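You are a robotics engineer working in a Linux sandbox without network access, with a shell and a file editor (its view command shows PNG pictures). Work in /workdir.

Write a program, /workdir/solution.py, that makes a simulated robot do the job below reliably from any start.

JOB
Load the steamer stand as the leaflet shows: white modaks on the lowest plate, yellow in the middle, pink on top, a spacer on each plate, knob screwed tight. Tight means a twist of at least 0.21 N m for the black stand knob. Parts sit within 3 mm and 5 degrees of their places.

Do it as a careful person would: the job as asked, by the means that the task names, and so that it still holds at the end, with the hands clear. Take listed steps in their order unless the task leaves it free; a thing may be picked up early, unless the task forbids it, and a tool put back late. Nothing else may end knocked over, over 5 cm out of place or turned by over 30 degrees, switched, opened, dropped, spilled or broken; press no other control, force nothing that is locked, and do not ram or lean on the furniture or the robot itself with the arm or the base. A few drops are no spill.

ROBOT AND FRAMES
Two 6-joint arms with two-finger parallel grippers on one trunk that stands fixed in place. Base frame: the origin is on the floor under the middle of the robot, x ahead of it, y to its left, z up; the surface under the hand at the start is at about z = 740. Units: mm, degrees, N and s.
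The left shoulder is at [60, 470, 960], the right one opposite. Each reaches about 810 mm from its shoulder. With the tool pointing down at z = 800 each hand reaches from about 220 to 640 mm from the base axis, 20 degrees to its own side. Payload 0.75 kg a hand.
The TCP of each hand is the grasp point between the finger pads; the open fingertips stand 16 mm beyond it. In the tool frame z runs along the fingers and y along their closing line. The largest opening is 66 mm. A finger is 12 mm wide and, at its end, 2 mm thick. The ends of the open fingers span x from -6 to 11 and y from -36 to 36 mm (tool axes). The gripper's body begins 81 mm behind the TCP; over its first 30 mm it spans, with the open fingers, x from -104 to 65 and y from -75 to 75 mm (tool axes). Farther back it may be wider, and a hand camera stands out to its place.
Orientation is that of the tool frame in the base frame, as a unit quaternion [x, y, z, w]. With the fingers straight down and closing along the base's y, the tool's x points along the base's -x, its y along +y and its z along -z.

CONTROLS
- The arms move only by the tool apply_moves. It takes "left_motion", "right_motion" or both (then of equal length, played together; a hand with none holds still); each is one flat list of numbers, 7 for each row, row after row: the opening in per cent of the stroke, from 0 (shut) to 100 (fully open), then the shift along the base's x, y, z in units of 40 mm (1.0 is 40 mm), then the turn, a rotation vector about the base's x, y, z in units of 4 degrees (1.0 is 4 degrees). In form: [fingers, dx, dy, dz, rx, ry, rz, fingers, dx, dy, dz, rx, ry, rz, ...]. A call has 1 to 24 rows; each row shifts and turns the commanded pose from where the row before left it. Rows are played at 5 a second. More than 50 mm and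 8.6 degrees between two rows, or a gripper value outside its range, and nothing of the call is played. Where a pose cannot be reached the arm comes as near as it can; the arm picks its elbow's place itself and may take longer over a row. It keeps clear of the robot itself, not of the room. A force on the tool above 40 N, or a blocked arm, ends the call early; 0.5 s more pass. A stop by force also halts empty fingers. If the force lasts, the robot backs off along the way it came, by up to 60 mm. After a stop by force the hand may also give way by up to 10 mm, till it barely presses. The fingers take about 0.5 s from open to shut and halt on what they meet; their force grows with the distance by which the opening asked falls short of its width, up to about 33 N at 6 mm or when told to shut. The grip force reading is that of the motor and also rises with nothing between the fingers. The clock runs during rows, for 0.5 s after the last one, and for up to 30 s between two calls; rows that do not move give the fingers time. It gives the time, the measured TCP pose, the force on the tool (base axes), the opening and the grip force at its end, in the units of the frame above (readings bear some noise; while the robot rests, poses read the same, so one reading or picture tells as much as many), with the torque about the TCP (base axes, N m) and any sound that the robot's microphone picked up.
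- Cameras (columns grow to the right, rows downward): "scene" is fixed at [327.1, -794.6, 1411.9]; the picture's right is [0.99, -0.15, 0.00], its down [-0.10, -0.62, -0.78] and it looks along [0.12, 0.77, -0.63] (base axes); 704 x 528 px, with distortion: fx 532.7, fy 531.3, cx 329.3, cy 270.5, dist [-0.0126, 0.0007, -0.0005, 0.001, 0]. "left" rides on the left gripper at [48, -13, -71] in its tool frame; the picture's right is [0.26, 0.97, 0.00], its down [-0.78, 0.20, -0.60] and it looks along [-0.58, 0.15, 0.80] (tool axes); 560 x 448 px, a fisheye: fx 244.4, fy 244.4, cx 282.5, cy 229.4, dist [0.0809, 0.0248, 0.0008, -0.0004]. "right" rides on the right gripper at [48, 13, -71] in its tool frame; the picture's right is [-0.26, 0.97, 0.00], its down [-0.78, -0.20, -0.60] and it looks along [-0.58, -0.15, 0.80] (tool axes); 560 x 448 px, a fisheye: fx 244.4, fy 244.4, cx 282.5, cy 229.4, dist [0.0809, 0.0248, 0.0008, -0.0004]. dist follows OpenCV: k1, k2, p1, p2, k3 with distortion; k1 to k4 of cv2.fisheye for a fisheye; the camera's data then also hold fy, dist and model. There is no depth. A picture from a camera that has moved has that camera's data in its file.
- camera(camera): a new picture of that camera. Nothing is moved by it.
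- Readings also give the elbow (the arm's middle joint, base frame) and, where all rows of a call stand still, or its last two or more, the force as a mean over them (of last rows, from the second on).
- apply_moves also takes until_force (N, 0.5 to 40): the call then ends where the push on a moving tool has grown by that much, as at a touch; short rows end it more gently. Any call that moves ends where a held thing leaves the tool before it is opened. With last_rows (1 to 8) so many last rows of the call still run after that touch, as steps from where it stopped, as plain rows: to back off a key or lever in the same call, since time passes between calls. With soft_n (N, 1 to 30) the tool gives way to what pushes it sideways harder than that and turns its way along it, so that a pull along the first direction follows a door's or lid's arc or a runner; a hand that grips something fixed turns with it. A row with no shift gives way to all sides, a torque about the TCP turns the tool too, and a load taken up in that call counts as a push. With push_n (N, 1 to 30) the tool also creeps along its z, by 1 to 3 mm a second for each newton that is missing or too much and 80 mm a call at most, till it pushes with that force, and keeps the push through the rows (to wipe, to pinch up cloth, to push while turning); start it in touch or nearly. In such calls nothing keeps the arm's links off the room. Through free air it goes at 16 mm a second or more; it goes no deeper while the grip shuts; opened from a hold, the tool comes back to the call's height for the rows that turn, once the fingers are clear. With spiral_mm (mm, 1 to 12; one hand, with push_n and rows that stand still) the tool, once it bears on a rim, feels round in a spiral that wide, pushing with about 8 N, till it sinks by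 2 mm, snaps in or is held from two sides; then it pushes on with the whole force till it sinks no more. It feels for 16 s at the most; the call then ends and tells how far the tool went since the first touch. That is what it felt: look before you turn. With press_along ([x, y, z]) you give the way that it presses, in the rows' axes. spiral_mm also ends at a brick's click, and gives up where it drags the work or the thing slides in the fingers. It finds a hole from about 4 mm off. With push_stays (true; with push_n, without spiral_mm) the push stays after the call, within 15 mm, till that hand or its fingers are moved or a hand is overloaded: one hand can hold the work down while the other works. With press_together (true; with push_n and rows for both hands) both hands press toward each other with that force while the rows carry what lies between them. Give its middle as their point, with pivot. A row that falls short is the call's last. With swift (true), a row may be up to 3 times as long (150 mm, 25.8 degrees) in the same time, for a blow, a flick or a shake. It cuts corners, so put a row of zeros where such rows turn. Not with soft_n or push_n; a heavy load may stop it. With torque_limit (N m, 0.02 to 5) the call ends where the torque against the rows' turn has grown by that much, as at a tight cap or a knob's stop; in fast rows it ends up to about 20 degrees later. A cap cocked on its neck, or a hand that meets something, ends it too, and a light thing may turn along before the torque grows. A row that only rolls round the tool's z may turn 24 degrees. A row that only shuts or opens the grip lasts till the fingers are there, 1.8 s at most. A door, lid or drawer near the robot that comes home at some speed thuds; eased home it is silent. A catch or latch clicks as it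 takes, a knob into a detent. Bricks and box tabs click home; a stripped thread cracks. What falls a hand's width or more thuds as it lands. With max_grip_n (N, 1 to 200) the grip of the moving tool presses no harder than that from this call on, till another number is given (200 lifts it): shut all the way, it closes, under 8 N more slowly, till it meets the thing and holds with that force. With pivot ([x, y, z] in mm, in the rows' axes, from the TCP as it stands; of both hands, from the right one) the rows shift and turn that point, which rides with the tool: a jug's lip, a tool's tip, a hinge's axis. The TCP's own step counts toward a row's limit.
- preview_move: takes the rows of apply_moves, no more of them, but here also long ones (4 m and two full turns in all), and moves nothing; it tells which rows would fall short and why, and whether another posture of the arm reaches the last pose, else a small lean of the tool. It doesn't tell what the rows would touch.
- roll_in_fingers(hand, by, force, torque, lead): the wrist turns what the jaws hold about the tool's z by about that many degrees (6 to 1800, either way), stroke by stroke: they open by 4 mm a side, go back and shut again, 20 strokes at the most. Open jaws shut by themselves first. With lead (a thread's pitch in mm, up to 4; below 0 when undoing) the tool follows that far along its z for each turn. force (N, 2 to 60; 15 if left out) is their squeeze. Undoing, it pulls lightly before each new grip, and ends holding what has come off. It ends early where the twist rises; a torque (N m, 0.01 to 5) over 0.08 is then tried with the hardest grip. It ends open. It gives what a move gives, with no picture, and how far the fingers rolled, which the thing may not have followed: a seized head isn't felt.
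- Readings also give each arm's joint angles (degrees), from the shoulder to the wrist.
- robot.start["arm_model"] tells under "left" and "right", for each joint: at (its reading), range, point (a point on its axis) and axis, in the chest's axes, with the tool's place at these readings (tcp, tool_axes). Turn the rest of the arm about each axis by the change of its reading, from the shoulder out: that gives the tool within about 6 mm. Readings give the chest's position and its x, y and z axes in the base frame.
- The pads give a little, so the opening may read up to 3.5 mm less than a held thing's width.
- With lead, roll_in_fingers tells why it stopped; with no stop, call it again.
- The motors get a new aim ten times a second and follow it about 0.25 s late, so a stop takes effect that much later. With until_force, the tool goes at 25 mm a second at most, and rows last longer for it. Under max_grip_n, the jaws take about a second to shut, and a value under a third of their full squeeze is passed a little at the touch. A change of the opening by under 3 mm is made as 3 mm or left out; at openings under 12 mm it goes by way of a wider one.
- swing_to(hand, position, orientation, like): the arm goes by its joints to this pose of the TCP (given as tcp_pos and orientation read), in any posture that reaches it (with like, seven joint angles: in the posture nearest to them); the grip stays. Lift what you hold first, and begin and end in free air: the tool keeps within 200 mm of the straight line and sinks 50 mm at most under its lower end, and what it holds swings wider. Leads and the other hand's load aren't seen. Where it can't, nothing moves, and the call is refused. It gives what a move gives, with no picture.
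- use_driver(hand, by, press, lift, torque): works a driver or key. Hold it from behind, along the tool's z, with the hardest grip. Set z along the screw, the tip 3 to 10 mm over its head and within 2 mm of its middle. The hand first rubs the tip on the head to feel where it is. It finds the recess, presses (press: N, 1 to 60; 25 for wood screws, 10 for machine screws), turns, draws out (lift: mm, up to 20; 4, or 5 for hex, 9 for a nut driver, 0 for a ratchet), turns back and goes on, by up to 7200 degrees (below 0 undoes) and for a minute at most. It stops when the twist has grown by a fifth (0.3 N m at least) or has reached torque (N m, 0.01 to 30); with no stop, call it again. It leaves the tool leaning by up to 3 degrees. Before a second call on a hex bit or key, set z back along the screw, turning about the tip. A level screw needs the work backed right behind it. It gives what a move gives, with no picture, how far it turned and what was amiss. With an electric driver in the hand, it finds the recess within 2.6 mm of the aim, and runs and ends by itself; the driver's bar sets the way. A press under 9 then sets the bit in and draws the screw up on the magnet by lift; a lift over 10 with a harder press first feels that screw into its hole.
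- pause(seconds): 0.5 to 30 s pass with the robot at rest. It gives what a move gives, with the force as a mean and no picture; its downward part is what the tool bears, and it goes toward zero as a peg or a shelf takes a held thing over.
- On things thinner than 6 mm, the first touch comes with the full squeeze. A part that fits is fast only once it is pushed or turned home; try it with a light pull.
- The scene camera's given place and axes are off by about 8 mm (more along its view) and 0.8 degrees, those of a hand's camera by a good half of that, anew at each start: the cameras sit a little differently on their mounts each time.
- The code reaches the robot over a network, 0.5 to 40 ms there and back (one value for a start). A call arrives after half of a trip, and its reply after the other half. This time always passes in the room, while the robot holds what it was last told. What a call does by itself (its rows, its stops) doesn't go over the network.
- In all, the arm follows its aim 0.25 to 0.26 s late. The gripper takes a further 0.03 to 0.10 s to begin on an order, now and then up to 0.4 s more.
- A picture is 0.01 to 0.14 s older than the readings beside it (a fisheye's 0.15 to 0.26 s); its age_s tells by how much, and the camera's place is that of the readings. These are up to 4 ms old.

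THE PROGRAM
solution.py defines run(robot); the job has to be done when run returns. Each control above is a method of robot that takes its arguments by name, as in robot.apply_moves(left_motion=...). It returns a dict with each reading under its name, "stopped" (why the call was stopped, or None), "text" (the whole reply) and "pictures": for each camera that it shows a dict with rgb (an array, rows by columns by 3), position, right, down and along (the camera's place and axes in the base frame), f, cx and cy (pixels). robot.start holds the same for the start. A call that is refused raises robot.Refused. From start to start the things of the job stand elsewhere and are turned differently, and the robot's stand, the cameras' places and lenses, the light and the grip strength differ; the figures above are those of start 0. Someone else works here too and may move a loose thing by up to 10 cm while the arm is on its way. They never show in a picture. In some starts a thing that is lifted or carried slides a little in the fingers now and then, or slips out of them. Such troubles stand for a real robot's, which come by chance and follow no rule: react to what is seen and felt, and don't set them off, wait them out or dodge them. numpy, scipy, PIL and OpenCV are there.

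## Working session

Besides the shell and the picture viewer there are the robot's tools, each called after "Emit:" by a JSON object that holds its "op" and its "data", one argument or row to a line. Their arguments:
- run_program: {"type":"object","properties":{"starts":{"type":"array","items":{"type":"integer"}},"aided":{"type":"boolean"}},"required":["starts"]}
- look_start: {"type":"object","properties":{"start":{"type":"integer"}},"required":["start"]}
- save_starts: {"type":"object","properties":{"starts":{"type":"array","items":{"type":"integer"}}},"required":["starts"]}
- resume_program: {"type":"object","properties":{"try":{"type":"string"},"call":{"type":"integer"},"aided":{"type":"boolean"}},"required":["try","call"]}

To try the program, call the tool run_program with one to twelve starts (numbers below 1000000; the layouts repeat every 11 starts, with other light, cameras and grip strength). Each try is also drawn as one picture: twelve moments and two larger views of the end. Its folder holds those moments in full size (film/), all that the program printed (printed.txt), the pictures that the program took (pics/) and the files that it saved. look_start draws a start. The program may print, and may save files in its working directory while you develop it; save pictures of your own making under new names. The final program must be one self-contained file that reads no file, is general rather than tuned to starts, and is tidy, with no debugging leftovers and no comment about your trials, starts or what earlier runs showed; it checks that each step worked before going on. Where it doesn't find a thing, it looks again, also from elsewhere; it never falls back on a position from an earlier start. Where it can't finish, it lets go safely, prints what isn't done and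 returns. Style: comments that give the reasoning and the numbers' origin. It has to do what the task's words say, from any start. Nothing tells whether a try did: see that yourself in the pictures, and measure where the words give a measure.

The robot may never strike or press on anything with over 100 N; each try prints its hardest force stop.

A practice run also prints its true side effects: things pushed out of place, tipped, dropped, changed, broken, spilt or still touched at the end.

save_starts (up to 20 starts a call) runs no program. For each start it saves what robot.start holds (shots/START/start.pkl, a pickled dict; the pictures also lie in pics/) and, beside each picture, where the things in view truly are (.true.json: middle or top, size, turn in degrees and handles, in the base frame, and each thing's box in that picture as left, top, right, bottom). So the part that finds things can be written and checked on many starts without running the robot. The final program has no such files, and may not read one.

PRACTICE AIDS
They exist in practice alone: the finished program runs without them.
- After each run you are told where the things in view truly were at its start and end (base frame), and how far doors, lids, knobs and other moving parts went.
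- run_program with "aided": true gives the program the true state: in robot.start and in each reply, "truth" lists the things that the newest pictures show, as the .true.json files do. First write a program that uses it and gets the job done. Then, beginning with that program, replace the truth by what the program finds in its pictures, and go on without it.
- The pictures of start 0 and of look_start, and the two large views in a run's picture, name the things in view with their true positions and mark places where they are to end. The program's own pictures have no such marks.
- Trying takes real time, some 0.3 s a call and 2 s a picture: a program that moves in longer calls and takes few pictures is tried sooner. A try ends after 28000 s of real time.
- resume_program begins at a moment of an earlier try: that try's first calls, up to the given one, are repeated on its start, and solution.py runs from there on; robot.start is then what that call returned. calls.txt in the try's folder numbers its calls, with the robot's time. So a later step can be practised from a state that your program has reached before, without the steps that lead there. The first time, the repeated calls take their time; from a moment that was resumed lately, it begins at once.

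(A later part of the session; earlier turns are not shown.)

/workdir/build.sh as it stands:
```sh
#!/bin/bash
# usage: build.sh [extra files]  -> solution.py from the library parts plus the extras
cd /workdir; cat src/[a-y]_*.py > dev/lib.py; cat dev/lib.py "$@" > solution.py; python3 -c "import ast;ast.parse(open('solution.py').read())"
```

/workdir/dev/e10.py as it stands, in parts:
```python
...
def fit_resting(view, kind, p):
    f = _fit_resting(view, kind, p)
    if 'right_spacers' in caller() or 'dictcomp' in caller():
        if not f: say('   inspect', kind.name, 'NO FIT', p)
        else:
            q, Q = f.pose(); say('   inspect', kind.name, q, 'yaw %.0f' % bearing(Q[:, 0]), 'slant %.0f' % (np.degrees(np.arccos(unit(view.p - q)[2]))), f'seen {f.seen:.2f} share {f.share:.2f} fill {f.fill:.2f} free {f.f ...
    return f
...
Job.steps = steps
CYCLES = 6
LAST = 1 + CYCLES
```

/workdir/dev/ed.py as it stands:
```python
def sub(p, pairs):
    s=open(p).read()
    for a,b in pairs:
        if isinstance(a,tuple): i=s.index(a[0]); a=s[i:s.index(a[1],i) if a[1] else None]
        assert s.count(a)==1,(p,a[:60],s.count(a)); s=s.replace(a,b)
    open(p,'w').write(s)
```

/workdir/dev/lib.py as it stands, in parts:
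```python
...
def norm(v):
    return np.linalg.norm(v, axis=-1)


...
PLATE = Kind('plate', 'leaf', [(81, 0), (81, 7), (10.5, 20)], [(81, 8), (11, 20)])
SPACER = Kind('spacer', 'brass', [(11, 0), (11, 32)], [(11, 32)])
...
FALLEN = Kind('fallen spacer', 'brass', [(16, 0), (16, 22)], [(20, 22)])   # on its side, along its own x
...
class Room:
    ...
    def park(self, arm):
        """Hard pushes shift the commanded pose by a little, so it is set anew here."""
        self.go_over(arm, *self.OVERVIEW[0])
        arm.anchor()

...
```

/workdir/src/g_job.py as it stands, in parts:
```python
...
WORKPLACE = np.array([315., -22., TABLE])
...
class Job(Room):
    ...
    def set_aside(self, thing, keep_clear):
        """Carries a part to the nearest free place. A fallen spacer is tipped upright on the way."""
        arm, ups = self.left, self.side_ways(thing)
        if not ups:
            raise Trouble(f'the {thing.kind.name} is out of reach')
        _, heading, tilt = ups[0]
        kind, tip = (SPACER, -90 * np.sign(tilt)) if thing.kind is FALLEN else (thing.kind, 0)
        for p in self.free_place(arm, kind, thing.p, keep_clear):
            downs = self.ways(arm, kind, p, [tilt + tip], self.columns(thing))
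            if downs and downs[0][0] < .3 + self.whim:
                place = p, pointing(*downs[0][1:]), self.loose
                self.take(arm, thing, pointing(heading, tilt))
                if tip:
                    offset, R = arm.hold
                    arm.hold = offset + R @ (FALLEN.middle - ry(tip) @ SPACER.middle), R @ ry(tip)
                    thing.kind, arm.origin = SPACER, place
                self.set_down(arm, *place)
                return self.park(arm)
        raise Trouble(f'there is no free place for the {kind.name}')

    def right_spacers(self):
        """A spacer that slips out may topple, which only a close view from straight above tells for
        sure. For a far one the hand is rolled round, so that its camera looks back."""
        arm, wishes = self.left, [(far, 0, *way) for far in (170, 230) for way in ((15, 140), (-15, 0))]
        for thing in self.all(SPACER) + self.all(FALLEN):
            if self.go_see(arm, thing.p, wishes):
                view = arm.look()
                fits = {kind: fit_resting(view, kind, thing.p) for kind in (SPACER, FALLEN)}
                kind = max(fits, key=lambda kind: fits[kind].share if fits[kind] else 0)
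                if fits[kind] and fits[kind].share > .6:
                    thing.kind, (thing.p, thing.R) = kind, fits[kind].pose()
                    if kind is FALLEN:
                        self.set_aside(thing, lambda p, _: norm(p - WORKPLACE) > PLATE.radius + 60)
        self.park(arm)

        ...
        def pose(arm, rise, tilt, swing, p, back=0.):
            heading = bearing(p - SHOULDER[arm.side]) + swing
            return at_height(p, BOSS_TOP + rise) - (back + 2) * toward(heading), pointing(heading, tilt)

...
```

Emit:
{"op": "run_program", "data": {
  "starts": [300,52],
  "aided": true
}}

```text
start 300: the program crashed; ended at 11 s after 7 calls; force stops 0; side effects: none; picture: runs/043_start300/film.png
truly, at the start (base frame, mm): steamer stand foot middle [594.0, -87.0, 840.0], turned 85.0 degrees; steamer plate middle [431.0, 99.0, 750.0], turned -84.0 degrees; brass spacer middle [272.0, 172.0, 756.0], turned -163.0 degrees; white modak middle [470.0, -439.0, 764.0], turned 2.0 degrees; white modak middle [425.0, -303.0, 764.0], turned -72.0 degrees; white modak middle [631.0, -236.0, 764.0], turned -99.0 degrees; white modak middle [653.0, -304.0, 764.0], turned -62.0 degrees; steamer plate middle [689.0, 116.0, 750.0], turned -86.0 degrees; brass spacer middle [412.0, 291.0, 756.0], turned -117.0 degrees; yellow modak middle [675.0, -372.0, 764.0], turned -25.0 degrees; yellow modak middle [585.0, -326.0, 764.0], turned -173.0 degrees; yellow modak middle [538.0, -417.0, 764.0], turned 113.0 degrees; yellow modak middle [562.0, -258.0, 764.0], turned 150.0 degrees; steamer plate middle [626.0, 376.0, 750.0], turned -86.0 degrees; brass spacer middle [509.0, 327.0, 756.0], turned -164.0 degrees; pink modak middle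 [494.0, -280.0, 764.0], turned 39.0 degrees
truly, at the end (base frame, mm): steamer stand foot middle [594.0, -87.0, 840.0], turned 85.0 degrees; steamer plate middle [431.0, 99.0, 750.0], turned -84.0 degrees; brass spacer middle [272.0, 172.0, 756.0], turned -163.0 degrees; white modak middle [470.0, -439.0, 764.0], turned 2.0 degrees; white modak middle [425.0, -303.0, 764.0], turned -72.0 degrees; white modak middle [631.0, -236.0, 764.0], turned -99.0 degrees; white modak middle [653.0, -304.0, 764.0], turned -62.0 degrees; steamer plate middle [689.0, 116.0, 750.0], turned -86.0 degrees; brass spacer middle [412.0, 291.0, 756.0], turned -117.0 degrees; yellow modak middle [675.0, -372.0, 764.0], turned -25.0 degrees; yellow modak middle [585.0, -326.0, 764.0], turned -173.0 degrees; yellow modak middle [538.0, -417.0, 764.0], turned 113.0 degrees; yellow modak middle [562.0, -258.0, 764.0], turned 150.0 degrees; steamer plate middle [626.0, 376.0, 750.0], turned -86.0 degrees; brass spacer middle [509.0, 327.0, 756.0], turned -164.0 degrees; pink modak middle [494.0, -280.0, 764.0], turned 39.0 degrees
Traceback (most recent call last):
  File "solution.py", line 1996, in run
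    job.attempt(step, *arguments)
    ~~~~~~~~~~~^^^^^^^^^^^^^^^^^^
  File "solution.py", line 1968, in attempt
    return step(*arguments)
  File "solution.py", line 1287, in survey
    arm.build.balance = arm.build.balance * white_balance(arm.look())
                                                          ~~~~~~~~^^
  File "solution.py", line 2038, in look
    v = _look(s); v.n = Dev.calls; pic = dict(Dev.last['pictures'][s.side]); pic['rgb'] = None
                                              ^^^^^^^^
AttributeError: type object 'Dev' has no attribute 'last'

start 52: the program crashed; ended at 11 s after 7 calls; force stops 0; side effects: none; picture: runs/043_start52/film.png
truly, at the start (base frame, mm): steamer stand foot middle [621.0, -119.0, 840.0], turned 1.0 degrees; steamer plate middle [392.0, -23.0, 750.0], turned -89.0 degrees; brass spacer middle [447.0, 168.0, 756.0], turned 138.0 degrees; white modak middle [457.0, -507.0, 764.0], turned -4.0 degrees; white modak middle [426.0, -366.0, 764.0], turned -78.0 degrees; white modak middle [637.0, -320.0, 764.0], turned -105.0 degrees; white modak middle [652.0, -390.0, 764.0], turned -68.0 degrees; steamer plate middle [647.0, 86.0, 750.0], turned -58.0 degrees; brass spacer middle [519.0, 255.0, 756.0], turned 109.0 degrees; yellow modak middle [668.0, -461.0, 764.0], turned -31.0 degrees; yellow modak middle [582.0, -406.0, 764.0], turned -179.0 degrees; yellow modak middle [527.0, -492.0, 764.0], turned 107.0 degrees; yellow modak middle [566.0, -335.0, 764.0], turned 144.0 degrees; steamer plate middle [653.0, 331.0, 750.0], turned -93.0 degrees; brass spacer middle [370.0, 227.0, 756.0], turned -160.0 degrees; pink modak middle [496.0, -351.0, 764.0], turned 33.0 degrees
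truly, at the end (base frame, mm): steamer stand foot middle [621.0, -119.0, 840.0], turned 1.0 degrees; steamer plate middle [392.0, -23.0, 750.0], turned -89.0 degrees; brass spacer middle [447.0, 168.0, 756.0], turned 138.0 degrees; white modak middle [457.0, -507.0, 764.0], turned -4.0 degrees; white modak middle [426.0, -366.0, 764.0], turned -78.0 degrees; white modak middle [637.0, -320.0, 764.0], turned -105.0 degrees; white modak middle [652.0, -390.0, 764.0], turned -68.0 degrees; steamer plate middle [647.0, 86.0, 750.0], turned -58.0 degrees; brass spacer middle [519.0, 255.0, 756.0], turned 109.0 degrees; yellow modak middle [668.0, -461.0, 764.0], turned -31.0 degrees; yellow modak middle [582.0, -406.0, 764.0], turned -179.0 degrees; yellow modak middle [527.0, -492.0, 764.0], turned 107.0 degrees; yellow modak middle [566.0, -335.0, 764.0], turned 144.0 degrees; steamer plate middle [653.0, 331.0, 750.0], turned -93.0 degrees; brass spacer middle [370.0, 227.0, 756.0], turned -160.0 degrees; pink modak middle [496.0, -351.0, 764.0], turned 33.0 degrees
Traceback (most recent call last):
  File "solution.py", line 1996, in run
    job.attempt(step, *arguments)
    ~~~~~~~~~~~^^^^^^^^^^^^^^^^^^
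  File "solution.py", line 1968, in attempt
    return step(*arguments)
  File "solution.py", line 1287, in survey
    arm.build.balance = arm.build.balance * white_balance(arm.look())
                                                          ~~~~~~~~^^
  File "solution.py", line 2038, in look
    v = _look(s); v.n = Dev.calls; pic = dict(Dev.last['pictures'][s.side]); pic['rgb'] = None
                                              ^^^^^^^^
AttributeError: type object 'Dev' has no attribute 'last'
```

```bash
cd /workdir; head -c 300 dev/e9.py; ./build.sh dev/z_dev.py dev/e9.py dev/e10.py; grep -n "^def run" solution.py
```

```text
def run(robot):
    robot = Proxy(robot); job, first = restore(robot, STATE) if robot.start['clock'] > 1 else (Job(robot), 0); Dev.job = job
    def logged(step):
        def f(*a):
            try: return step(*a)
            except Trouble as e: say('TROUBLE', e); print(Dev.calls, str(e)[:70]); ro1991:def run(robot):
2115:def run(robot):
```

Emit:
{"op": "run_program", "data": {
  "starts": [300,52],
  "aided": true
}}

```text
start 300: the program ran to its end; ended at 907 s after 396 calls; force stops 0; side effects: none; picture: runs/044_start300/film.png
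truly, at the start (base frame, mm): steamer stand foot middle [594.0, -87.0, 840.0], turned 85.0 degrees; steamer plate middle [431.0, 99.0, 750.0], turned -84.0 degrees; brass spacer middle [272.0, 172.0, 756.0], turned -163.0 degrees; white modak middle [470.0, -439.0, 764.0], turned 2.0 degrees; white modak middle [425.0, -303.0, 764.0], turned -72.0 degrees; white modak middle [631.0, -236.0, 764.0], turned -99.0 degrees; white modak middle [653.0, -304.0, 764.0], turned -62.0 degrees; steamer plate middle [689.0, 116.0, 750.0], turned -86.0 degrees; brass spacer middle [412.0, 291.0, 756.0], turned -117.0 degrees; yellow modak middle [675.0, -372.0, 764.0], turned -25.0 degrees; yellow modak middle [585.0, -326.0, 764.0], turned -173.0 degrees; yellow modak middle [538.0, -417.0, 764.0], turned 113.0 degrees; yellow modak middle [562.0, -258.0, 764.0], turned 150.0 degrees; steamer plate middle [626.0, 376.0, 750.0], turned -86.0 degrees; brass spacer middle [509.0, 327.0, 756.0], turned -164.0 degrees; pink modak middle [494.0, -280.0, 764.0], turned 39.0 degrees
truly, at the end (base frame, mm): 
78 laid
142 laid
198 the left arm was stopped: stopped in row 9 (left hand): the held thing
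247 the spacer is not where it was
286 laid
349 laid

start 52: the program ran to its end; ended at 1262 s after 572 calls; force stops 0; side effects: none; picture: runs/044_start52/film.png
truly, at the start (base frame, mm): steamer stand foot middle [621.0, -119.0, 840.0], turned 1.0 degrees; steamer plate middle [392.0, -23.0, 750.0], turned -89.0 degrees; brass spacer middle [447.0, 168.0, 756.0], turned 138.0 degrees; white modak middle [457.0, -507.0, 764.0], turned -4.0 degrees; white modak middle [426.0, -366.0, 764.0], turned -78.0 degrees; white modak middle [637.0, -320.0, 764.0], turned -105.0 degrees; white modak middle [652.0, -390.0, 764.0], turned -68.0 degrees; steamer plate middle [647.0, 86.0, 750.0], turned -58.0 degrees; brass spacer middle [519.0, 255.0, 756.0], turned 109.0 degrees; yellow modak middle [668.0, -461.0, 764.0], turned -31.0 degrees; yellow modak middle [582.0, -406.0, 764.0], turned -179.0 degrees; yellow modak middle [527.0, -492.0, 764.0], turned 107.0 degrees; yellow modak middle [566.0, -335.0, 764.0], turned 144.0 degrees; steamer plate middle [653.0, 331.0, 750.0], turned -93.0 degrees; brass spacer middle [370.0, 227.0, 756.0], turned -160.0 degrees; pink modak middle [496.0, -351.0, 764.0], turned 33.0 degrees
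truly, at the end (base frame, mm): steamer stand foot middle [621.0, -119.0, 840.0], turned 1.0 degrees; steamer plate middle [392.0, -23.0, 750.0], turned -89.0 degrees; brass spacer middle [540.0, 307.0, 756.0], turned 91.0 degrees; white modak middle [457.0, -507.0, 764.0], turned -4.0 degrees; white modak middle [426.0, -366.0, 764.0], turned -78.0 degrees; white modak middle [637.0, -320.0, 764.0], turned -105.0 degrees; white modak middle [652.0, -390.0, 764.0], turned -68.0 degrees; steamer plate middle [647.0, 86.0, 750.0], turned -58.0 degrees; brass spacer middle [561.0, 228.0, 756.0], turned 175.0 degrees; yellow modak middle [668.0, -461.0, 764.0], turned -31.0 degrees; yellow modak middle [582.0, -406.0, 764.0], turned -179.0 degrees; yellow modak middle [527.0, -492.0, 764.0], turned 107.0 degrees; yellow modak middle [566.0, -335.0, 764.0], turned 144.0 degrees; steamer plate middle [653.0, 331.0, 750.0], turned -93.0 degrees; brass spacer middle [561.0, 405.0, 756.0], turned -180.0 degrees; pink modak middle [496.0, -351.0, 764.0], turned 33.0 degrees
77 laid
138 laid
197 laid
222 one is missing
253 one is missing
284 one is missing
315 one is missing
359 the spacer is not where it was
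400 laid
461 laid
525 laid
```

```bash
cd /workdir; grep -v -E "settle|map (plate|stand|white|yellow|pink|knob)|search|CHECK|recover|!!" runs/044_start300/trace.txt | cut -c1-200
```

```text
[63 162s] map spacer 3 [510. 334.] [414. 296.] [275. 175.]
[63 162s] map fallen spacer 0
[63 162s] gauge 0.89 [ 6.3 -1.6  0. ]
[63 162s] chi [0.2 0.4 0.6 1.1] 3 [True, True] [-0.5 -0.4  0.3  4.   1.  -1.1  3.8 -3.1 -0.8  0.3  0.2 -1.  -1.1  3.4 -0.  -0.7  0. ] [ 1.6  0.6 -0.  -2.8 -5.   1.6 -3.8  3.1 -0.  -0.3 -0.4 -1.8 -0.8 
[63 162s] take left spacer [509.5 333.7 740. ] h-55 t44
[66 182s]    sight<take spacer [511.2 333.5 739.2] lean 0.1 d [ 1.6 -0.2 -0.8 -0.  -0.1  0.4] seen 1.00 share 0.94 fill 0.99 | est-true [ 0.9  0.3 -0.8] tilt 0
[70 188s]    sight<take spacer [512.  332.8 739.8] lean 0.4 d [ 0.8 -0.7  0.6  0.  -0.3  0. ] seen 1.00 share 0.78 fill 1.00 | est-true [ 1.8 -0.5 -0.2] tilt 0
[71 190s]    shut 19.8 32.5 q [ -3.  36. 115. -98.  33. 137.]
[73 193s]    check_hold<take spacer [513.7 332.3 791. ] lean 0.8 d [0.3 0.3 0.9 0.9 1.2 0.2] seen 0.89 share 0.77 fill 1.00 hold [16.4  0.4 16.8] | est-true [ 1.5 -1.  -0. ] tilt 1
[78 209s] LAID [600. 200. 740.] heading 130 off radial -23 r 604
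[78 209s] TROUBLE laid
[94 243s] map spacer 3 [278. 174.] [600. 199.] [413. 296.]
[94 243s] map fallen spacer 0
[94 243s] right_spacers
[97 251s]    inspect spacer [275.  175.6 739.9] yaw -0 slant 18 seen 1.00 share 0.44 fill 0.74 free 0.90 | est-true [-0.6  1. ] z 756.0 tilt 0 yaw -163.0
[97 251s]    inspect fallen spacer [277.9 172.3 740. ] yaw 11 slant 18 seen 1.00 share 0.34 fill 0.53 free 0.85 | est-true [ 2.3 -2.3] z 756.0 tilt 0 yaw -163.0
[99 256s]    inspect spacer [609.4 196.7 739.9] yaw 0 slant 16 seen 1.00 share 0.30 fill 0.79 free 0.70 | est-true [6. 3.] z 750.0 tilt 90 yaw 39.0
[99 256s]    inspect fallen spacer [603.2 194.1 739.6] yaw 130 slant 17 seen 1.00 share 0.86 fill 1.00 free 0.94 | est-true [-0.2  0.4] z 750.0 tilt 90 yaw 39.0
[99 256s] set_aside fallen spacer [603.2 194.1 739.6] 
[99 256s] take left fallen spacer [603.2 194.1 739.6] h-62 t50
[103 264s]    sight<take fallen spacer [603.9 194.1 740. ] lean 0.0 d [ 0.7 -0.   0.4 -0.   0.  -0.3] seen 1.00 share 0.83 fill 1.00 | est-true [0.5 0.4] z 750.0 tilt 90 yaw 39.0
[107 271s]    sight<take fallen spacer [603.9 194.1 740. ] lean 0.2 d [-0.1 -0.  -0.   0.1  0.1  0.2] seen 1.00 share 0.70 fill 0.80 | est-true [0.5 0.4] z 750.0 tilt 90 yaw 39.0
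[108 273s]    shut 20.9 33.2 q [-15.  51.  83. -86.  33. 115.]
[110 276s]    check_hold<take fallen spacer [604.5 194.1 786.9] lean 2.6 d [ 0.   0.3 -0.1 -0.8  2.1  0.8] seen 0.91 share 0.76 fill 0.81 hold [12.2  0.2 18.6] | est-true [ 1.1 -0.6] z 798.0 tilt 89 y
[114 289s]    sink 7.0 [-2.2 -0.  -3.3] F [-8.9, 1.9, 1.2]
[117 293s]    sight<set_down spacer [599.8 199.3 739.5] lean 0.8 d [ 1.2 -0.4 -0.5 -0.1  0.3 -0.2] seen 1.00 share 0.56 fill 0.74 | est-true [ 0.5 -0.3 -0.5] tilt 0
[123 309s]    inspect spacer [410.8 286.9 740.2] yaw -0 slant 20 seen 1.00 share 0.22 fill 0.53 free 0.69 | est-true [-3.  -8.8] z 756.0 tilt 0 yaw -117.0
[123 309s]    inspect fallen spacer [405.8 283.6 740.2] yaw 43 slant 22 seen 1.00 share 0.28 fill 0.43 free 0.76 | est-true [ -8.  -12.1] z 756.0 tilt 0 yaw -117.0
[126 318s] take left spacer [278.2 173.7 740. ] h-135 t44
[130 325s]    sight<take spacer [276.1 174.8 739.4] lean 0.0 d [-2.1  1.1 -0.6 -0.  -0.  -0.3] seen 1.00 share 0.91 fill 0.99 | est-true [ 0.5  0.2 -0.6] tilt 0
[134 332s]    sight<take spacer [275.3 173.6 739.3] lean 0.2 d [-0.8 -1.2 -0.1 -0.1  0.2  1.3] seen 1.00 share 0.89 fill 1.00 | est-true [-0.3 -1.  -0.7] tilt 0
[135 334s]    shut 20.0 33.6 q [-31.  35. 116. -59.  55. 147.]
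[137 337s]    check_hold<take spacer [275.8 174.1 788.7] lean 0.5 d [ 0.8  0.3  0.5 -0.2 -0.6 -0.3] seen 0.86 share 0.67 fill 0.99 hold [16.5  0.4 19.1] | est-true [-0.8 -1.5 -0.3] tilt 0
[142 355s] LAID [500. 440. 740.] heading 120 off radial -56 r 441
[142 355s] TROUBLE laid
[158 388s] map spacer 3 [499. 434.] [413. 296.] [599. 199.]
[158 388s] map fallen spacer 0
[158 388s] right_spacers
[161 395s]    inspect spacer [502.6 439.8 740.1] yaw -0 slant 16 seen 1.00 share 0.34 fill 0.90 free 0.74 | est-true [ 1.  -0.3] z 750.0 tilt 90 yaw 29.0
[161 395s]    inspect fallen spacer [501.7 440.5 739.8] yaw 119 slant 15 seen 1.00 share 0.72 fill 0.99 free 0.99 | est-true [0.1 0.3] z 750.0 tilt 90 yaw 29.0
[161 395s] set_aside fallen spacer [501.7 440.5 739.8] 
[161 395s] take left fallen spacer [501.7 440.5 739.8] h-49 t40
[165 403s]    sight<take fallen spacer [502.1 440.2 739.2] lean 0.1 d [ 0.5 -0.3 -0.6  0.1  0.1  0.2] seen 1.00 share 0.75 fill 1.00 | est-true [0.6 0. ] z 750.0 tilt 90 yaw 29.0
[168 408s]    sight<take fallen spacer [502.2 440.4 738.3] lean 0.0 d [ 0.1  0.2 -0.8 -0.1 -0.1 -0.4] seen 1.00 share 0.67 fill 1.00 | est-true [0.7 0.3] z 750.0 tilt 90 yaw 29.0
[169 411s]    shut 20.9 33.4 q [-13.  59.  61.  18.  93.  31.]
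[171 413s]    check_hold<take fallen spacer [501.  440.6 785.2] lean 1.1 d [ 0.4 -0.2  0.2 -1.1  0.3  0.8] seen 0.75 share 0.77 fill 0.98 hold [-5.8  0.2 21.7] | est-true [0.5 0.5] z 798.0 tilt 90 yaw
[175 425s]    sink 5.5 [-2.1  1.1 -4.4] F [1.0, -0.5, -2.4]
[178 429s]    sight<set_down spacer [496.  440.5 739.3] lean 0.2 d [-2.4 -0.4 -0.7  0.  -0.3 -0.2] seen 1.00 share 0.83 fill 1.00 
[183 443s]    inspect spacer [410.9 286.9 740.1] yaw -0 slant 20 seen 1.00 share 0.23 fill 0.58 free 0.75 
[183 443s]    inspect fallen spacer [405.8 283.9 740.1] yaw 43 slant 21 seen 1.00 share 0.30 fill 0.48 free 0.78 
[185 447s]    inspect spacer [599.4 199.5 739.7] yaw -0 slant 17 seen 1.00 share 0.50 fill 0.78 free 0.95 
[185 447s]    inspect fallen spacer [593.5 199.5 740.1] yaw 117 slant 18 seen 1.00 share 0.33 fill 0.57 free 0.84 
[188 456s] take left spacer [413.3 296.  740. ] h25 t44
[191 462s]    sight<take spacer [414.6 296.6 738.9] lean 0.2 d [ 1.3  0.6 -1.1  0.1 -0.1 -0.6] seen 1.00 share 0.91 fill 1.00 
[196 470s]    sight<take spacer [415.9 297.1 739.1] lean 0.5 d [ 1.3  0.5  0.2 -0.  -0.4 -1.9] seen 1.00 share 0.78 fill 1.00 
[197 472s]    shut 20.0 33.3 q [ -45.   31.  126.   81.   40. -146.]
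[198 475s] TROUBLE the left arm was stopped: stopped in row 9 (left hand): the held thing left the tool; the commanded pose is now the measured one
[200 476s]    shut 0.0 25.8 q [ -45.   22.  127.   72.   41. -134.]
[215 507s] map spacer 2 [496. 439.] [599. 200.]
[215 507s] map fallen spacer 1 [440. 275.]
[215 507s] right_spacers
[218 514s]    inspect spacer [497.2 439.  739.9] yaw 0 slant 17 seen 1.00 share 0.47 fill 0.82 free 0.99 
[218 514s]    inspect fallen spacer [501.3 439.1 740.1] yaw 62 slant 17 seen 1.00 share 0.30 fill 0.58 free 0.93 
[220 518s]    inspect spacer [599.2 199.2 739.7] yaw -0 slant 17 seen 1.00 share 0.47 fill 0.79 free 0.94 
[220 518s]    inspect fallen spacer [592.  193.5 740.1] yaw 165 slant 20 seen 1.00 share 0.30 fill 0.65 free 0.79 
[222 522s]    inspect spacer [447.6 279.4 740.1] yaw -0 slant 15 seen 1.00 share 0.27 fill 0.70 free 0.65 
[222 522s]    inspect fallen spacer [441.  273.9 740.1] yaw 149 slant 17 seen 1.00 share 0.88 fill 1.00 free 0.94 
[222 522s] set_aside fallen spacer [441.  273.9 740.1] 
[222 522s] take left fallen spacer [441.  273.9 740.1] h137 t40
[227 537s]    sight<take fallen spacer [441.  275.3 739.5] lean 0.0 d [ 0.   1.4 -0.5  0.   0.  -0.2] seen 1.00 share 0.81 fill 0.93 
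[230 542s]    sight<take fallen spacer [441.5 275.1 739. ] lean 0.1 d [ 0.5 -0.2 -0.5  0.   0.  -0.5] seen 1.00 share 0.84 fill 0.89 
[231 544s]    shut 20.9 33.3 q [ -19.   29.  132. -142.   23.  -19.]
[233 547s]    check_hold<take fallen spacer [442.3 274.2 789. ] lean 1.1 d [ 0.1 -0.2 -0.2  0.4 -0.6 -0.8] seen 0.75 share 0.81 fill 0.91 hold [-5.3  0.  20.7] 
[237 560s]    sink 6.0 [-1.2  2.3 -5.1] F [-1.4, 2.0, -0.5]
[240 564s]    sight<set_down spacer [438.9 282.7 739.2] lean 0.4 d [ 0.3 -0.1 -0.8 -0.3 -0.3  0.1] seen 1.00 share 0.91 fill 1.00 
[244 572s] take left spacer [496.5 439.3 740. ] h35 t44
[247 578s]    sight<take spacer NO FIT [496.5 439.3 740. ] | est-true [33.8 74.8  0. ] tilt 180
[247 578s] TROUBLE the spacer is not where it was
[262 608s] map spacer 3 [463. 365.] [438. 283.] [600. 200.]
[262 608s] map fallen spacer 0
[262 608s] right_spacers
[265 616s]    inspect spacer [462.8 365.  739.7] yaw -0 slant 17 seen 1.00 share 0.42 fill 0.81 free 0.99 | est-true [0.1 0.5] z 756.0 tilt 180 yaw 67.0
[265 616s]    inspect fallen spacer [462.  366.5 740. ] yaw 97 slant 17 seen 1.00 share 0.33 fill 0.57 free 0.96 | est-true [-0.8  2. ] z 756.0 tilt 180 yaw 67.0
[267 619s]    inspect spacer [433.7 272.8 740.2] yaw -0 slant 21 seen 1.00 share 0.17 fill 0.53 free 0.69 | est-true [-4.3 -9.3] z 756.0 tilt 180 yaw 73.0
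[267 619s]    inspect fallen spacer [436.8 267.8 740.1] yaw 100 slant 22 seen 1.00 share 0.25 fill 0.49 free 0.79 | est-true [ -1.2 -14.3] z 756.0 tilt 180 yaw 73.0
[269 623s]    inspect spacer [595.5 190.  740.2] yaw -0 slant 20 seen 1.00 share 0.20 fill 0.62 free 0.71 | est-true [-3.8 -9.6] z 756.0 tilt 0 yaw 153.0
[269 623s]    inspect fallen spacer [591.2 191.3 740.1] yaw 8 slant 20 seen 1.00 share 0.31 fill 0.53 free 0.80 | est-true [-8.1 -8.3] z 756.0 tilt 0 yaw 153.0
[272 632s] take left spacer [462.8 365.5 740. ] h-65 t44
[275 638s]    sight<take spacer [463.8 364.7 739.3] lean 0.2 d [ 1.  -0.7 -0.7 -0.1 -0.1 -0.1] seen 1.00 share 0.95 fill 1.00 | est-true [ 1.1  0.2 -0.7] tilt 180
[278 642s]    sight<take spacer [465.  364.2 739.8] lean 0.5 d [ 1.1 -0.5  0.5 -0.  -0.4 -1.1] seen 1.00 share 0.83 fill 1.00 | est-true [ 2.2 -0.3 -0.2] tilt 180
[279 645s]    shut 20.7 33.1 q [  5.  33. 121. -87.  40. 143.]
[281 647s]    check_hold<take spacer [462.6 365.2 788.7] lean 0.3 d [ 0.2  0.5  0.4  0.4  0.2 -0. ] seen 0.94 share 0.77 fill 1.00 hold [15.7  0.4 18.4] | est-true [ 1.9 -0.3 -0.3] tilt 180
[286 663s] LAID [520. 420. 740.] heading 120 off radial -54 r 463
[286 663s] TROUBLE laid
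[302 696s] map spacer 3 [511. 421.] [437. 282.] [599. 200.]
[302 696s] map fallen spacer 0
[302 696s] right_spacers
[305 703s]    inspect spacer [516.1 419.1 740.2] yaw 0 slant 17 seen 1.00 share 0.31 fill 0.83 free 0.69 | est-true [4.1 3.8] z 750.0 tilt 90 yaw -151.0
[305 703s]    inspect fallen spacer [512.1 415.9 739.6] yaw 120 slant 18 seen 1.00 share 0.72 fill 0.95 free 0.98 | est-true [0.2 0.6] z 750.0 tilt 90 yaw -151.0
[305 703s] set_aside fallen spacer [512.1 415.9 739.6] 
[305 703s] take left fallen spacer [512.1 415.9 739.6] h-60 t50
[308 710s]    sight<take fallen spacer [513.  415.7 739.3] lean 0.1 d [ 0.8 -0.2 -0.4 -0.1 -0.1  0.2] seen 1.00 share 0.86 fill 0.99 | est-true [1.  0.4] z 750.0 tilt 90 yaw -151.0
[311 715s]    sight<take fallen spacer [513.3 416.4 739.8] lean 0.1 d [0.4 0.7 0.5 0.  0.1 0.3] seen 1.00 share 0.67 fill 0.81 | est-true [1.4 1.1] z 750.0 tilt 90 yaw -151.0
[312 717s]    shut 20.9 32.9 q [ 14.  40. 111. -85.  48. 143.]
[314 720s]    check_hold<take fallen spacer [511.7 415.5 788.4] lean 1.9 d [ 0.2 -0.2  0.4 -1.4  1.   1.5] seen 0.91 share 0.78 fill 0.83 hold [11.5  0.  17.7] | est-true [0.7 0.2] z 799.0 tilt 90 yaw
[318 734s]    sink 3.3 [-0.6 -0.7 -2.4] F [0.2, 0.3, -2.2]
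[321 738s]    sight<set_down spacer [521.4 419.3 739.7] lean 0.3 d [ 0.6 -0.4 -0.3 -0.   0.1  0.8] seen 1.00 share 0.52 fill 0.73 
[327 755s]    inspect spacer [434.9 272.7 740.2] yaw -0 slant 21 seen 1.00 share 0.23 fill 0.57 free 0.73 
[327 755s]    inspect fallen spacer [429.7 272.5 740.1] yaw 24 slant 21 seen 1.00 share 0.30 fill 0.50 free 0.77 
[329 758s]    inspect spacer [599.  199.4 739.7] yaw -0 slant 17 seen 1.00 share 0.48 fill 0.80 free 0.96 
[329 758s]    inspect fallen spacer [598.6 201.8 740.1] yaw 81 slant 16 seen 1.00 share 0.33 fill 0.54 free 0.96 
[332 768s] take left spacer [437.  282.5 740. ] h15 t44
[335 774s]    sight<take spacer [438.2 282.4 739.7] lean 0.2 d [ 1.2 -0.  -0.3 -0.2 -0.2 -1.6] seen 1.00 share 0.83 fill 1.00 
[341 783s]    sight<take spacer [439.7 282.6 739.4] lean 0.5 d [ 1.5  0.2 -0.3  0.3 -0.3 -1.2] seen 1.00 share 0.83 fill 1.00 
[342 785s]    shut 20.9 32.8 q [ -42.   32.  125.   92.   35. -145.]
[344 788s]    check_hold<take spacer [440.6 282.  789.2] lean 0.3 d [-0.5  0.1  0.5 -0.2  0.4  0.1] seen 0.94 share 0.82 fill 1.00 hold [15.8  0.2 18.1] 
[349 803s] LAID [540. 460. 740.] heading 70 off radial 71 r 480
[349 803s] TROUBLE laid
[364 833s] map spacer 3 [530. 467.] [520. 420.] [599. 200.]
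[364 833s] map fallen spacer 0
[364 833s] right_spacers
[367 840s]    inspect spacer [535.  469.5 740.1] yaw -0 slant 17 seen 1.00 share 0.25 fill 0.86 free 0.68 
[367 840s]    inspect fallen spacer [532.5 465.6 739.4] yaw 68 slant 18 seen 1.00 share 0.83 fill 0.98 free 0.95 
[367 840s] set_aside fallen spacer [532.5 465.6 739.4] 
[367 840s] take left fallen spacer [532.5 465.6 739.4] h68 t40
[371 852s]    sight<take fallen spacer [532.7 466.7 740. ] lean 0.1 d [ 0.1  1.1  0.5 -0.1  0.   0.5] seen 1.00 share 0.78 fill 1.00 
[376 859s]    sight<take fallen spacer [533.  467.  740.4] lean 0.2 d [ 0.4  0.3  0.4 -0.1  0.1  0.1] seen 1.00 share 0.59 fill 0.98 
[377 862s]    shut 20.9 32.7 q [ 14.  57.  66. -36.  83. -42.]
[379 864s]    check_hold<take fallen spacer [529.3 466.9 783.9] lean 0.7 d [-0.1 -0.2 -0.3 -0.2  0.1  0.2] seen 0.86 share 0.71 fill 0.98 hold [-2.9  0.  18.5] 
[383 877s]    sink 5.3 [-2.4 -0.8 -3.2] F [-4.1, -2.0, 0.2]
[386 881s]    sight<set_down spacer [537.4 458.9 740. ] lean 0.4 d [ 0.2 -0.8  0.   0.1 -0.6  0.9] seen 1.00 share 0.86 fill 1.00 
[391 894s]    inspect spacer [520.7 420.1 739.9] yaw 0 slant 17 seen 1.00 share 0.45 fill 0.81 free 1.00 
[391 894s]    inspect fallen spacer [521.1 421.8 740. ] yaw 84 slant 16 seen 1.00 share 0.34 fill 0.56 free 0.99 
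[393 898s]    inspect spacer [594.5 190.4 740.2] yaw -0 slant 21 seen 1.00 share 0.20 fill 0.63 free 0.71 
[393 898s]    inspect fallen spacer [590.2 192.  740. ] yaw 9 slant 21 seen 1.00 share 0.33 fill 0.56 free 0.81 
```

```bash
cd /workdir; grep -E "inspect|LAID|map (fallen|spacer)|TROUB|NO FIT|take left|Error" runs/044_start52/trace.txt | cut -c1-170
```

```text
[63 164s] map spacer 3 [367. 217.] [444. 163.] [516. 248.]
[63 164s] map fallen spacer 0
[63 164s] take left spacer [366.5 216.8 740. ] h-85 t44
[77 210s] LAID [560. 400. 740.] heading 140 off radial -32 r 505
[77 210s] TROUBLE laid
[93 243s] map spacer 2 [444. 162.] [517. 248.]
[93 243s] map fallen spacer 1 [558. 396.]
[96 251s]    inspect spacer [440.1 153.7 740. ] yaw 0 slant 20 seen 1.00 share 0.19 fill 0.54 free 0.78 | est-true [-3.4 -8.8] z 756.0 tilt 0 yaw 138.0
[96 251s]    inspect fallen spacer [438.6 148.7 740. ] yaw 68 slant 21 seen 1.00 share 0.22 fill 0.48 free 0.80 | est-true [ -4.9 -13.8] z 756.0 tilt 0 yaw 138.0
[98 254s]    inspect spacer [516.6 248.5 739.8] yaw -0 slant 17 seen 1.00 share 0.41 fill 0.81 free 0.99 | est-true [ 0.4 -0.4] z 756.0 tilt 0 yaw 109.0
[98 254s]    inspect fallen spacer [513.3 250.2 740.1] yaw 100 slant 17 seen 1.00 share 0.28 fill 0.56 free 0.97 | est-true [-2.9  1.3] z 756.0 tilt 0 yaw 109.0
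[100 258s]    inspect spacer [561.9 399.6 739.9] yaw 0 slant 15 seen 1.00 share 0.27 fill 0.84 free 0.74 | est-true [5.4 3.1] z 750.0 tilt 90 yaw 50.0
[100 258s]    inspect fallen spacer [557.  396.6 739.7] yaw 140 slant 16 seen 1.00 share 0.73 fill 0.97 free 0.97 | est-true [0.6 0.1] z 750.0 tilt 90 yaw 50.0
[100 258s] take left fallen spacer [557.  396.6 739.7] h-40 t50
[123 303s] take left spacer [444.3 161.5 740. ] h-5 t44
[138 336s] LAID [680. 520. 740.] heading 140 off radial -45 r 622
[138 336s] TROUBLE laid
[154 370s] map spacer 2 [517. 248.] [560. 398.]
[154 370s] map fallen spacer 1 [682. 515.]
[157 378s]    inspect spacer [516.4 248.3 739.8] yaw -0 slant 17 seen 1.00 share 0.39 fill 0.81 free 0.99 | est-true [ 0.2 -0.6] z 756.0 tilt 0 yaw 109.0
[157 378s]    inspect fallen spacer [513.3 249.4 740. ] yaw 102 slant 17 seen 1.00 share 0.30 fill 0.58 free 0.97 | est-true [-3.   0.5] z 756.0 tilt 0 yaw 109.0
[159 382s]    inspect spacer [559.9 398.6 739.8] yaw 0 slant 16 seen 1.00 share 0.34 fill 0.78 free 1.00 | est-true [0.4 0.1] z 756.0 tilt 0 yaw -180.0
[159 382s]    inspect fallen spacer [564.7 397.1 740. ] yaw 45 slant 16 seen 1.00 share 0.23 fill 0.59 free 0.89 | est-true [ 5.2 -1.4] z 756.0 tilt 0 yaw -180.0
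[161 385s]    inspect spacer [685.9 518.2 739.9] yaw -0 slant 16 seen 1.00 share 0.28 fill 0.87 free 0.73 | est-true [3.4 2.7] z 750.0 tilt 90 yaw -129.0
[161 385s]    inspect fallen spacer [682.  515.8 739.6] yaw 141 slant 16 seen 1.00 share 0.77 fill 1.00 free 0.96 | est-true [-0.5  0.3] z 750.0 tilt 90 yaw -129.0
[161 385s] take left fallen spacer [682.  515.8 739.6] h-27 t50
[183 432s] take left spacer [516.6 248.2 740. ] h-55 t52
[197 463s] LAID [460. 280. 740.] heading 80 off radial -75 r 443
[197 463s] TROUBLE laid
[212 494s] map spacer 2 [678. 521.] [561. 399.]
[212 494s] map fallen spacer 1 [458. 278.]
[215 500s]    inspect spacer [676.8 520.5 739.9] yaw 0 slant 16 seen 1.00 share 0.30 fill 0.81 free 1.00 | est-true [ 0.3 -0. ] z 756.0 tilt 0 yaw 81.0
[215 500s]    inspect fallen spacer [671.9 515.  740. ] yaw -5 slant 18 seen 1.00 share 0.22 fill 0.62 free 0.85 | est-true [-4.6 -5.6] z 756.0 tilt 0 yaw 81.0
[217 504s]    inspect spacer [559.9 398.5 739.8] yaw -0 slant 17 seen 1.00 share 0.41 fill 0.80 free 1.00 | est-true [ 0.4 -0.1] z 756.0 tilt 0 yaw -180.0
[217 504s]    inspect fallen spacer [555.5 397.9 740. ] yaw 119 slant 17 seen 1.00 share 0.27 fill 0.58 free 0.93 | est-true [-3.9 -0.6] z 756.0 tilt 0 yaw -180.0
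[219 508s]    inspect spacer [457.9 277.8 740.1] yaw 0 slant 17 seen 1.00 share 0.36 fill 0.91 free 0.67 | est-true [-0.5  0.4] z 750.0 tilt 90 yaw 172.0
[219 508s]    inspect fallen spacer [458.5 277.8 739.8] yaw 81 slant 17 seen 1.00 share 0.50 fill 0.99 free 0.92 | est-true [0.  0.4] z 750.0 tilt 90 yaw 172.0
[222 517s] TROUBLE one is missing
[243 557s] map spacer 2 [677. 521.] [560. 399.]
[243 557s] map fallen spacer 1 [458. 278.]
[246 564s]    inspect spacer [677.6 520.5 739.9] yaw -0 slant 16 seen 1.00 share 0.42 fill 0.80 free 1.00 | est-true [ 1.1 -0. ] z 756.0 tilt 0 yaw 81.0
[246 564s]    inspect fallen spacer [679.9 522.2 740. ] yaw 83 slant 16 seen 1.00 share 0.22 fill 0.57 free 0.98 | est-true [3.4 1.7] z 756.0 tilt 0 yaw 81.0
[248 568s]    inspect spacer [559.8 398.7 739.9] yaw 0 slant 17 seen 1.00 share 0.45 fill 0.80 free 1.00 | est-true [0.3 0.2] z 756.0 tilt 0 yaw -180.0
[248 568s]    inspect fallen spacer [565.6 396.4 740.1] yaw 45 slant 18 seen 1.00 share 0.28 fill 0.59 free 0.85 | est-true [ 6.1 -2.1] z 756.0 tilt 0 yaw -180.0
[250 571s]    inspect spacer [458.  277.6 740. ] yaw -0 slant 17 seen 1.00 share 0.39 fill 0.91 free 0.67 | est-true [-0.5  0.2] z 750.0 tilt 90 yaw 172.0
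[250 571s]    inspect fallen spacer [458.3 277.4 739.8] yaw 82 slant 17 seen 1.00 share 0.50 fill 0.99 free 0.92 | est-true [-0.1  0.1] z 750.0 tilt 90 yaw 172.0
[253 580s] TROUBLE one is missing
[274 621s] map spacer 2 [677. 520.] [561. 399.]
[274 621s] map fallen spacer 1 [458. 277.]
[277 628s]    inspect spacer [676.8 520.9 739.9] yaw -0 slant 16 seen 1.00 share 0.28 fill 0.81 free 1.00 | est-true [0.2 0.3] z 756.0 tilt 0 yaw 81.0
[277 628s]    inspect fallen spacer [676.9 523.3 740. ] yaw 97 slant 15 seen 1.00 share 0.25 fill 0.52 free 0.91 | est-true [0.4 2.8] z 756.0 tilt 0 yaw 81.0
[279 631s]    inspect spacer [560.  398.7 739.9] yaw 0 slant 17 seen 1.00 share 0.42 fill 0.80 free 1.00 | est-true [0.5 0.2] z 756.0 tilt 0 yaw -180.0
[279 631s]    inspect fallen spacer [560.5 400.2 740.1] yaw 84 slant 17 seen 1.00 share 0.30 fill 0.56 free 1.00 | est-true [1.  1.6] z 756.0 tilt 0 yaw -180.0
[281 635s]    inspect spacer [457.8 278.  740. ] yaw -0 slant 16 seen 1.00 share 0.39 fill 0.90 free 0.67 | est-true [-0.6  0.6] z 750.0 tilt 90 yaw 172.0
[281 635s]    inspect fallen spacer [458.7 278.1 739.9] yaw 82 slant 16 seen 1.00 share 0.52 fill 0.99 free 0.93 | est-true [0.3 0.7] z 750.0 tilt 90 yaw 172.0
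[284 644s] TROUBLE one is missing
[305 685s] map spacer 2 [676. 521.] [560. 399.]
[305 685s] map fallen spacer 1 [458. 278.]
[308 692s]    inspect spacer [675.9 521.4 739.9] yaw -0 slant 16 seen 1.00 share 0.48 fill 0.81 free 1.00 | est-true [-0.6  0.8] z 756.0 tilt 0 yaw 81.0
[308 692s]    inspect fallen spacer [673.  521.4 740. ] yaw 119 slant 16 seen 1.00 share 0.23 fill 0.57 free 0.97 | est-true [-3.5  0.9] z 756.0 tilt 0 yaw 81.0
[310 696s]    inspect spacer [559.9 399.1 739.9] yaw -0 slant 17 seen 1.00 share 0.39 fill 0.80 free 1.00 | est-true [0.4 0.6] z 756.0 tilt 0 yaw -180.0
[310 696s]    inspect fallen spacer [556.1 399.1 740. ] yaw 116 slant 17 seen 1.00 share 0.25 fill 0.58 free 0.99 | est-true [-3.3  0.6] z 756.0 tilt 0 yaw -180.0
[312 699s]    inspect spacer [458.  277.  740.2] yaw 0 slant 16 seen 1.00 share 0.38 fill 0.92 free 0.69 | est-true [-0.5 -0.4] z 750.0 tilt 90 yaw 172.0
[312 699s]    inspect fallen spacer [458.2 276.9 739.8] yaw 81 slant 16 seen 1.00 share 0.55 fill 0.99 free 0.93 | est-true [-0.3 -0.5] z 750.0 tilt 90 yaw 172.0
[315 708s] TROUBLE one is missing
[336 749s] map spacer 2 [677. 520.] [561. 399.]
[336 749s] map fallen spacer 1 [459. 277.]
[339 756s]    inspect spacer [676.4 520.7 740. ] yaw 0 slant 16 seen 1.00 share 0.42 fill 0.81 free 1.00 | est-true [-0.1  0.2] z 756.0 tilt 0 yaw 81.0
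[339 756s]    inspect fallen spacer [684.  520.1 740.1] yaw 48 slant 17 seen 1.00 share 0.23 fill 0.55 free 0.83 | est-true [ 7.4 -0.4] z 756.0 tilt 0 yaw 81.0
[341 760s]    inspect spacer [559.8 398.7 739.9] yaw 0 slant 17 seen 1.00 share 0.30 fill 0.81 free 1.00 | est-true [0.3 0.2] z 756.0 tilt 0 yaw -180.0
[341 760s]    inspect fallen spacer [565.  391.2 740.1] yaw -3 slant 20 seen 1.00 share 0.23 fill 0.68 free 0.83 | est-true [ 5.6 -7.3] z 756.0 tilt 0 yaw -180.0
[343 763s]    inspect spacer [457.9 277.8 740. ] yaw -0 slant 17 seen 1.00 share 0.36 fill 0.91 free 0.67 | est-true [-0.6  0.4] z 750.0 tilt 90 yaw 172.0
[343 763s]    inspect fallen spacer [458.4 277.7 739.7] yaw 82 slant 17 seen 1.00 share 0.62 fill 0.99 free 0.92 | est-true [-0.1  0.3] z 750.0 tilt 90 yaw 172.0
[343 763s] take left fallen spacer [458.4 277.7 739.7] h-98 t50
[359 797s]    sight<set_down spacer NO FIT [456.9 280.4 740. ] | est-true [-0.6  1.   0. ] tilt 0
[359 797s] TROUBLE the spacer is not where it was
[374 828s] map spacer 3 [677. 521.] [457. 280.] [560. 399.]
[374 828s] map fallen spacer 0
[377 835s]    inspect spacer [676.2 521.1 740. ] yaw -0 slant 16 seen 1.00 share 0.34 fill 0.80 free 1.00 | est-true [-0.3  0.5] z 756.0 tilt 0 yaw 81.0
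[377 835s]    inspect fallen spacer [671.9 517.2 740. ] yaw 159 slant 17 seen 1.00 share 0.23 fill 0.60 free 0.88 | est-true [-4.6 -3.3] z 756.0 tilt 0 yaw 81.0
[379 839s]    inspect spacer [457.4 279.9 739.9] yaw 0 slant 16 seen 1.00 share 0.38 fill 0.79 free 0.93 | est-true [-0.1  0.5] z 756.0 tilt 0 yaw 63.0
[379 839s]    inspect fallen spacer [450.6 277.  740. ] yaw 137 slant 18 seen 1.00 share 0.27 fill 0.60 free 0.81 | est-true [-6.9 -2.4] z 756.0 tilt 0 yaw 63.0
[381 843s]    inspect spacer [559.9 398.7 739.9] yaw 0 slant 17 seen 1.00 share 0.41 fill 0.81 free 1.00 | est-true [0.4 0.1] z 756.0 tilt 0 yaw -180.0
[381 843s]    inspect fallen spacer [565.4 396.  740.1] yaw 38 slant 18 seen 1.00 share 0.23 fill 0.61 free 0.87 | est-true [ 5.9 -2.6] z 756.0 tilt 0 yaw -180.0
[384 851s] take left spacer [676.7 520.6 740. ] h-25 t52
[400 886s] LAID [620. 200. 740.] heading 100 off radial -54 r 622
[400 886s] TROUBLE laid
[416 918s] map spacer 3 [621. 205.] [457. 280.] [560. 399.]
[416 918s] map fallen spacer 0
[419 925s]    inspect spacer [618.3 199.5 740. ] yaw 0 slant 18 seen 1.00 share 0.33 fill 0.88 free 0.63 | est-true [-0.5  0.5] z 750.0 tilt 90 yaw -169.0
[419 925s]    inspect fallen spacer [618.6 199.2 739.6] yaw 100 slant 18 seen 1.00 share 0.69 fill 0.99 free 0.97 | est-true [-0.2  0.2] z 750.0 tilt 90 yaw -169.0
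[419 925s] take left fallen spacer [618.6 199.2 739.6] h100 t40
[442 979s]    inspect spacer [457.4 279.5 739.7] yaw 0 slant 17 seen 1.00 share 0.39 fill 0.78 free 0.93 | est-true [-0.   0.1] z 756.0 tilt 0 yaw 63.0
[442 979s]    inspect fallen spacer [453.6 280.2 739.9] yaw 97 slant 17 seen 1.00 share 0.23 fill 0.56 free 0.85 | est-true [-3.8  0.8] z 756.0 tilt 0 yaw 63.0
[444 983s]    inspect spacer [560.1 398.8 739.9] yaw 0 slant 17 seen 1.00 share 0.38 fill 0.81 free 1.00 | est-true [0.6 0.3] z 756.0 tilt 0 yaw -180.0
[444 983s]    inspect fallen spacer [562.1 400.1 740. ] yaw 76 slant 17 seen 1.00 share 0.25 fill 0.55 free 0.99 | est-true [2.6 1.6] z 756.0 tilt 0 yaw -180.0
[447 991s] take left spacer [457.4 279.6 740. ] h-75 t44
[461 1024s] LAID [580. 220. 740.] heading 130 off radial -24 r 577
[461 1024s] TROUBLE laid
[477 1056s] map spacer 3 [576. 223.] [615. 198.] [560. 399.]
[477 1056s] map fallen spacer 0
[480 1064s]    inspect spacer [573.9 222.5 740. ] yaw -0 slant 17 seen 1.00 share 0.22 fill 0.84 free 0.65 | est-true [-4.1  3.2] z 750.0 tilt 90 yaw -139.0
[480 1064s]    inspect fallen spacer [578.2 219.6 739.7] yaw 130 slant 17 seen 1.00 share 0.75 fill 1.00 free 0.89 | est-true [0.2 0.2] z 750.0 tilt 90 yaw -139.0
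[480 1064s] take left fallen spacer [578.2 219.6 739.7] h-50 t50
[503 1115s]    inspect spacer [614.6 198.7 739.8] yaw -0 slant 17 seen 1.00 share 0.45 fill 0.80 free 0.99 | est-true [-0.2 -0.3] z 756.0 tilt 0 yaw 101.0
[503 1115s]    inspect fallen spacer [618.7 192.3 740. ] yaw 5 slant 19 seen 1.00 share 0.27 fill 0.65 free 0.83 | est-true [ 3.9 -6.8] z 756.0 tilt 0 yaw 101.0
[505 1119s]    inspect spacer [560.1 398.4 739.9] yaw -0 slant 17 seen 1.00 share 0.31 fill 0.81 free 1.00 | est-true [ 0.7 -0.2] z 756.0 tilt 0 yaw -180.0
[505 1119s]    inspect fallen spacer [565.1 397.4 740.1] yaw 55 slant 18 seen 1.00 share 0.27 fill 0.58 free 0.89 | est-true [ 5.7 -1.2] z 756.0 tilt 0 yaw -180.0
[508 1127s] take left spacer [615.4 198.5 740. ] h-5 t44
[525 1162s] LAID [540. 300. 740.] heading 190 off radial 30 r 509
[525 1162s] TROUBLE laid
[541 1196s] map spacer 3 [558. 221.] [535. 296.] [559. 399.]
[541 1196s] map fallen spacer 0
[544 1204s]    inspect spacer [558.1 221.4 739.8] yaw -0 slant 17 seen 1.00 share 0.36 fill 0.81 free 0.96 | est-true [ 0.2 -0.1] z 756.0 tilt 0 yaw 175.0
[544 1204s]    inspect fallen spacer [563.2 216.9 740.1] yaw 20 slant 18 seen 1.00 share 0.27 fill 0.60 free 0.83 | est-true [ 5.2 -4.6] z 756.0 tilt 0 yaw 175.0
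[546 1207s]    inspect spacer [543.2 303.2 739.9] yaw -0 slant 15 seen 1.00 share 0.30 fill 0.73 free 0.73 | est-true [3.6 8.5] z 750.0 tilt 90 yaw -80.0
[546 1207s]    inspect fallen spacer [539.9 295.2 739.6] yaw 9 slant 17 seen 1.00 share 0.81 fill 1.00 free 0.98 | est-true [0.3 0.5] z 750.0 tilt 90 yaw -80.0
[546 1207s] take left fallen spacer [539.9 295.2 739.6] h-159 t40
[569 1254s]    inspect spacer [559.9 399.3 739.9] yaw 0 slant 17 seen 1.00 share 0.33 fill 0.80 free 1.00 | est-true [0.4 0.8] z 756.0 tilt 0 yaw -180.0
[569 1254s]    inspect fallen spacer [566.2 396.1 740. ] yaw 39 slant 18 seen 1.00 share 0.27 fill 0.60 free 0.85 | est-true [ 6.7 -2.4] z 756.0 tilt 0 yaw -180.0
```

```bash
cd /workdir; cat > /tmp/p2.py <<'E'
import sys; sys.path.insert(0,'dev')
from ed import sub
sub('src/g_job.py', [
(("                fits = {kind: fit_resting(view, kind, thing.p)", "        self.park(arm)\n\n    def clear_way"), """                standing, lying = (fit_resting(view, kind, thing.p) for kind in (SPACER, FALLEN))
                if lying and lying.fill > .8 and lying.share > max(.4, standing.share if standing else 0):
                    thing.kind, (thing.p, thing.R) = FALLEN, lying.pose()
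                    self.set_aside(thing, lambda p, _: norm(p - WORKPLACE) > PLATE.radius + 60)
"""),
])
E
python3 /tmp/p2.py; sed -i "s/'dictcomp' in caller()/'genexpr' in caller()/; s/^CYCLES = 6/CYCLES = 4/" dev/e10.py; ./build.sh dev/z_dev.py dev/e9.py dev/e10.py; grep -n -A16 "def right_spacers" src/g_job.py
```

```text
169:    def right_spacers(self):
170-        """A spacer that slips out may topple, which only a close view from straight above tells for
171-        sure. For a far one the hand is rolled round, so that its camera looks back."""
172-        arm, wishes = self.left, [(far, 0, *way) for far in (170, 230) for way in ((15, 140), (-15, 0))]
173-        for thing in self.all(SPACER) + self.all(FALLEN):
174-            if self.go_see(arm, thing.p, wishes):
175-                view = arm.look()
176-                standing, lying = (fit_resting(view, kind, thing.p) for kind in (SPACER, FALLEN))
177-                if lying and lying.fill > .8 and lying.share > max(.4, standing.share if standing else 0):
178-                    thing.kind, (thing.p, thing.R) = FALLEN, lying.pose()
179-                    self.set_aside(thing, lambda p, _: norm(p - WORKPLACE) > PLATE.radius + 60)
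180-        self.park(arm)
181-
182-    def clear_way(self, keep_clear, kinds):
183-        for thing in [thing for thing in self.loose if thing.kind in kinds]:
184-            if not keep_clear(thing.p, thing.kind):
185-                self.set_aside(thing, keep_clear)
```

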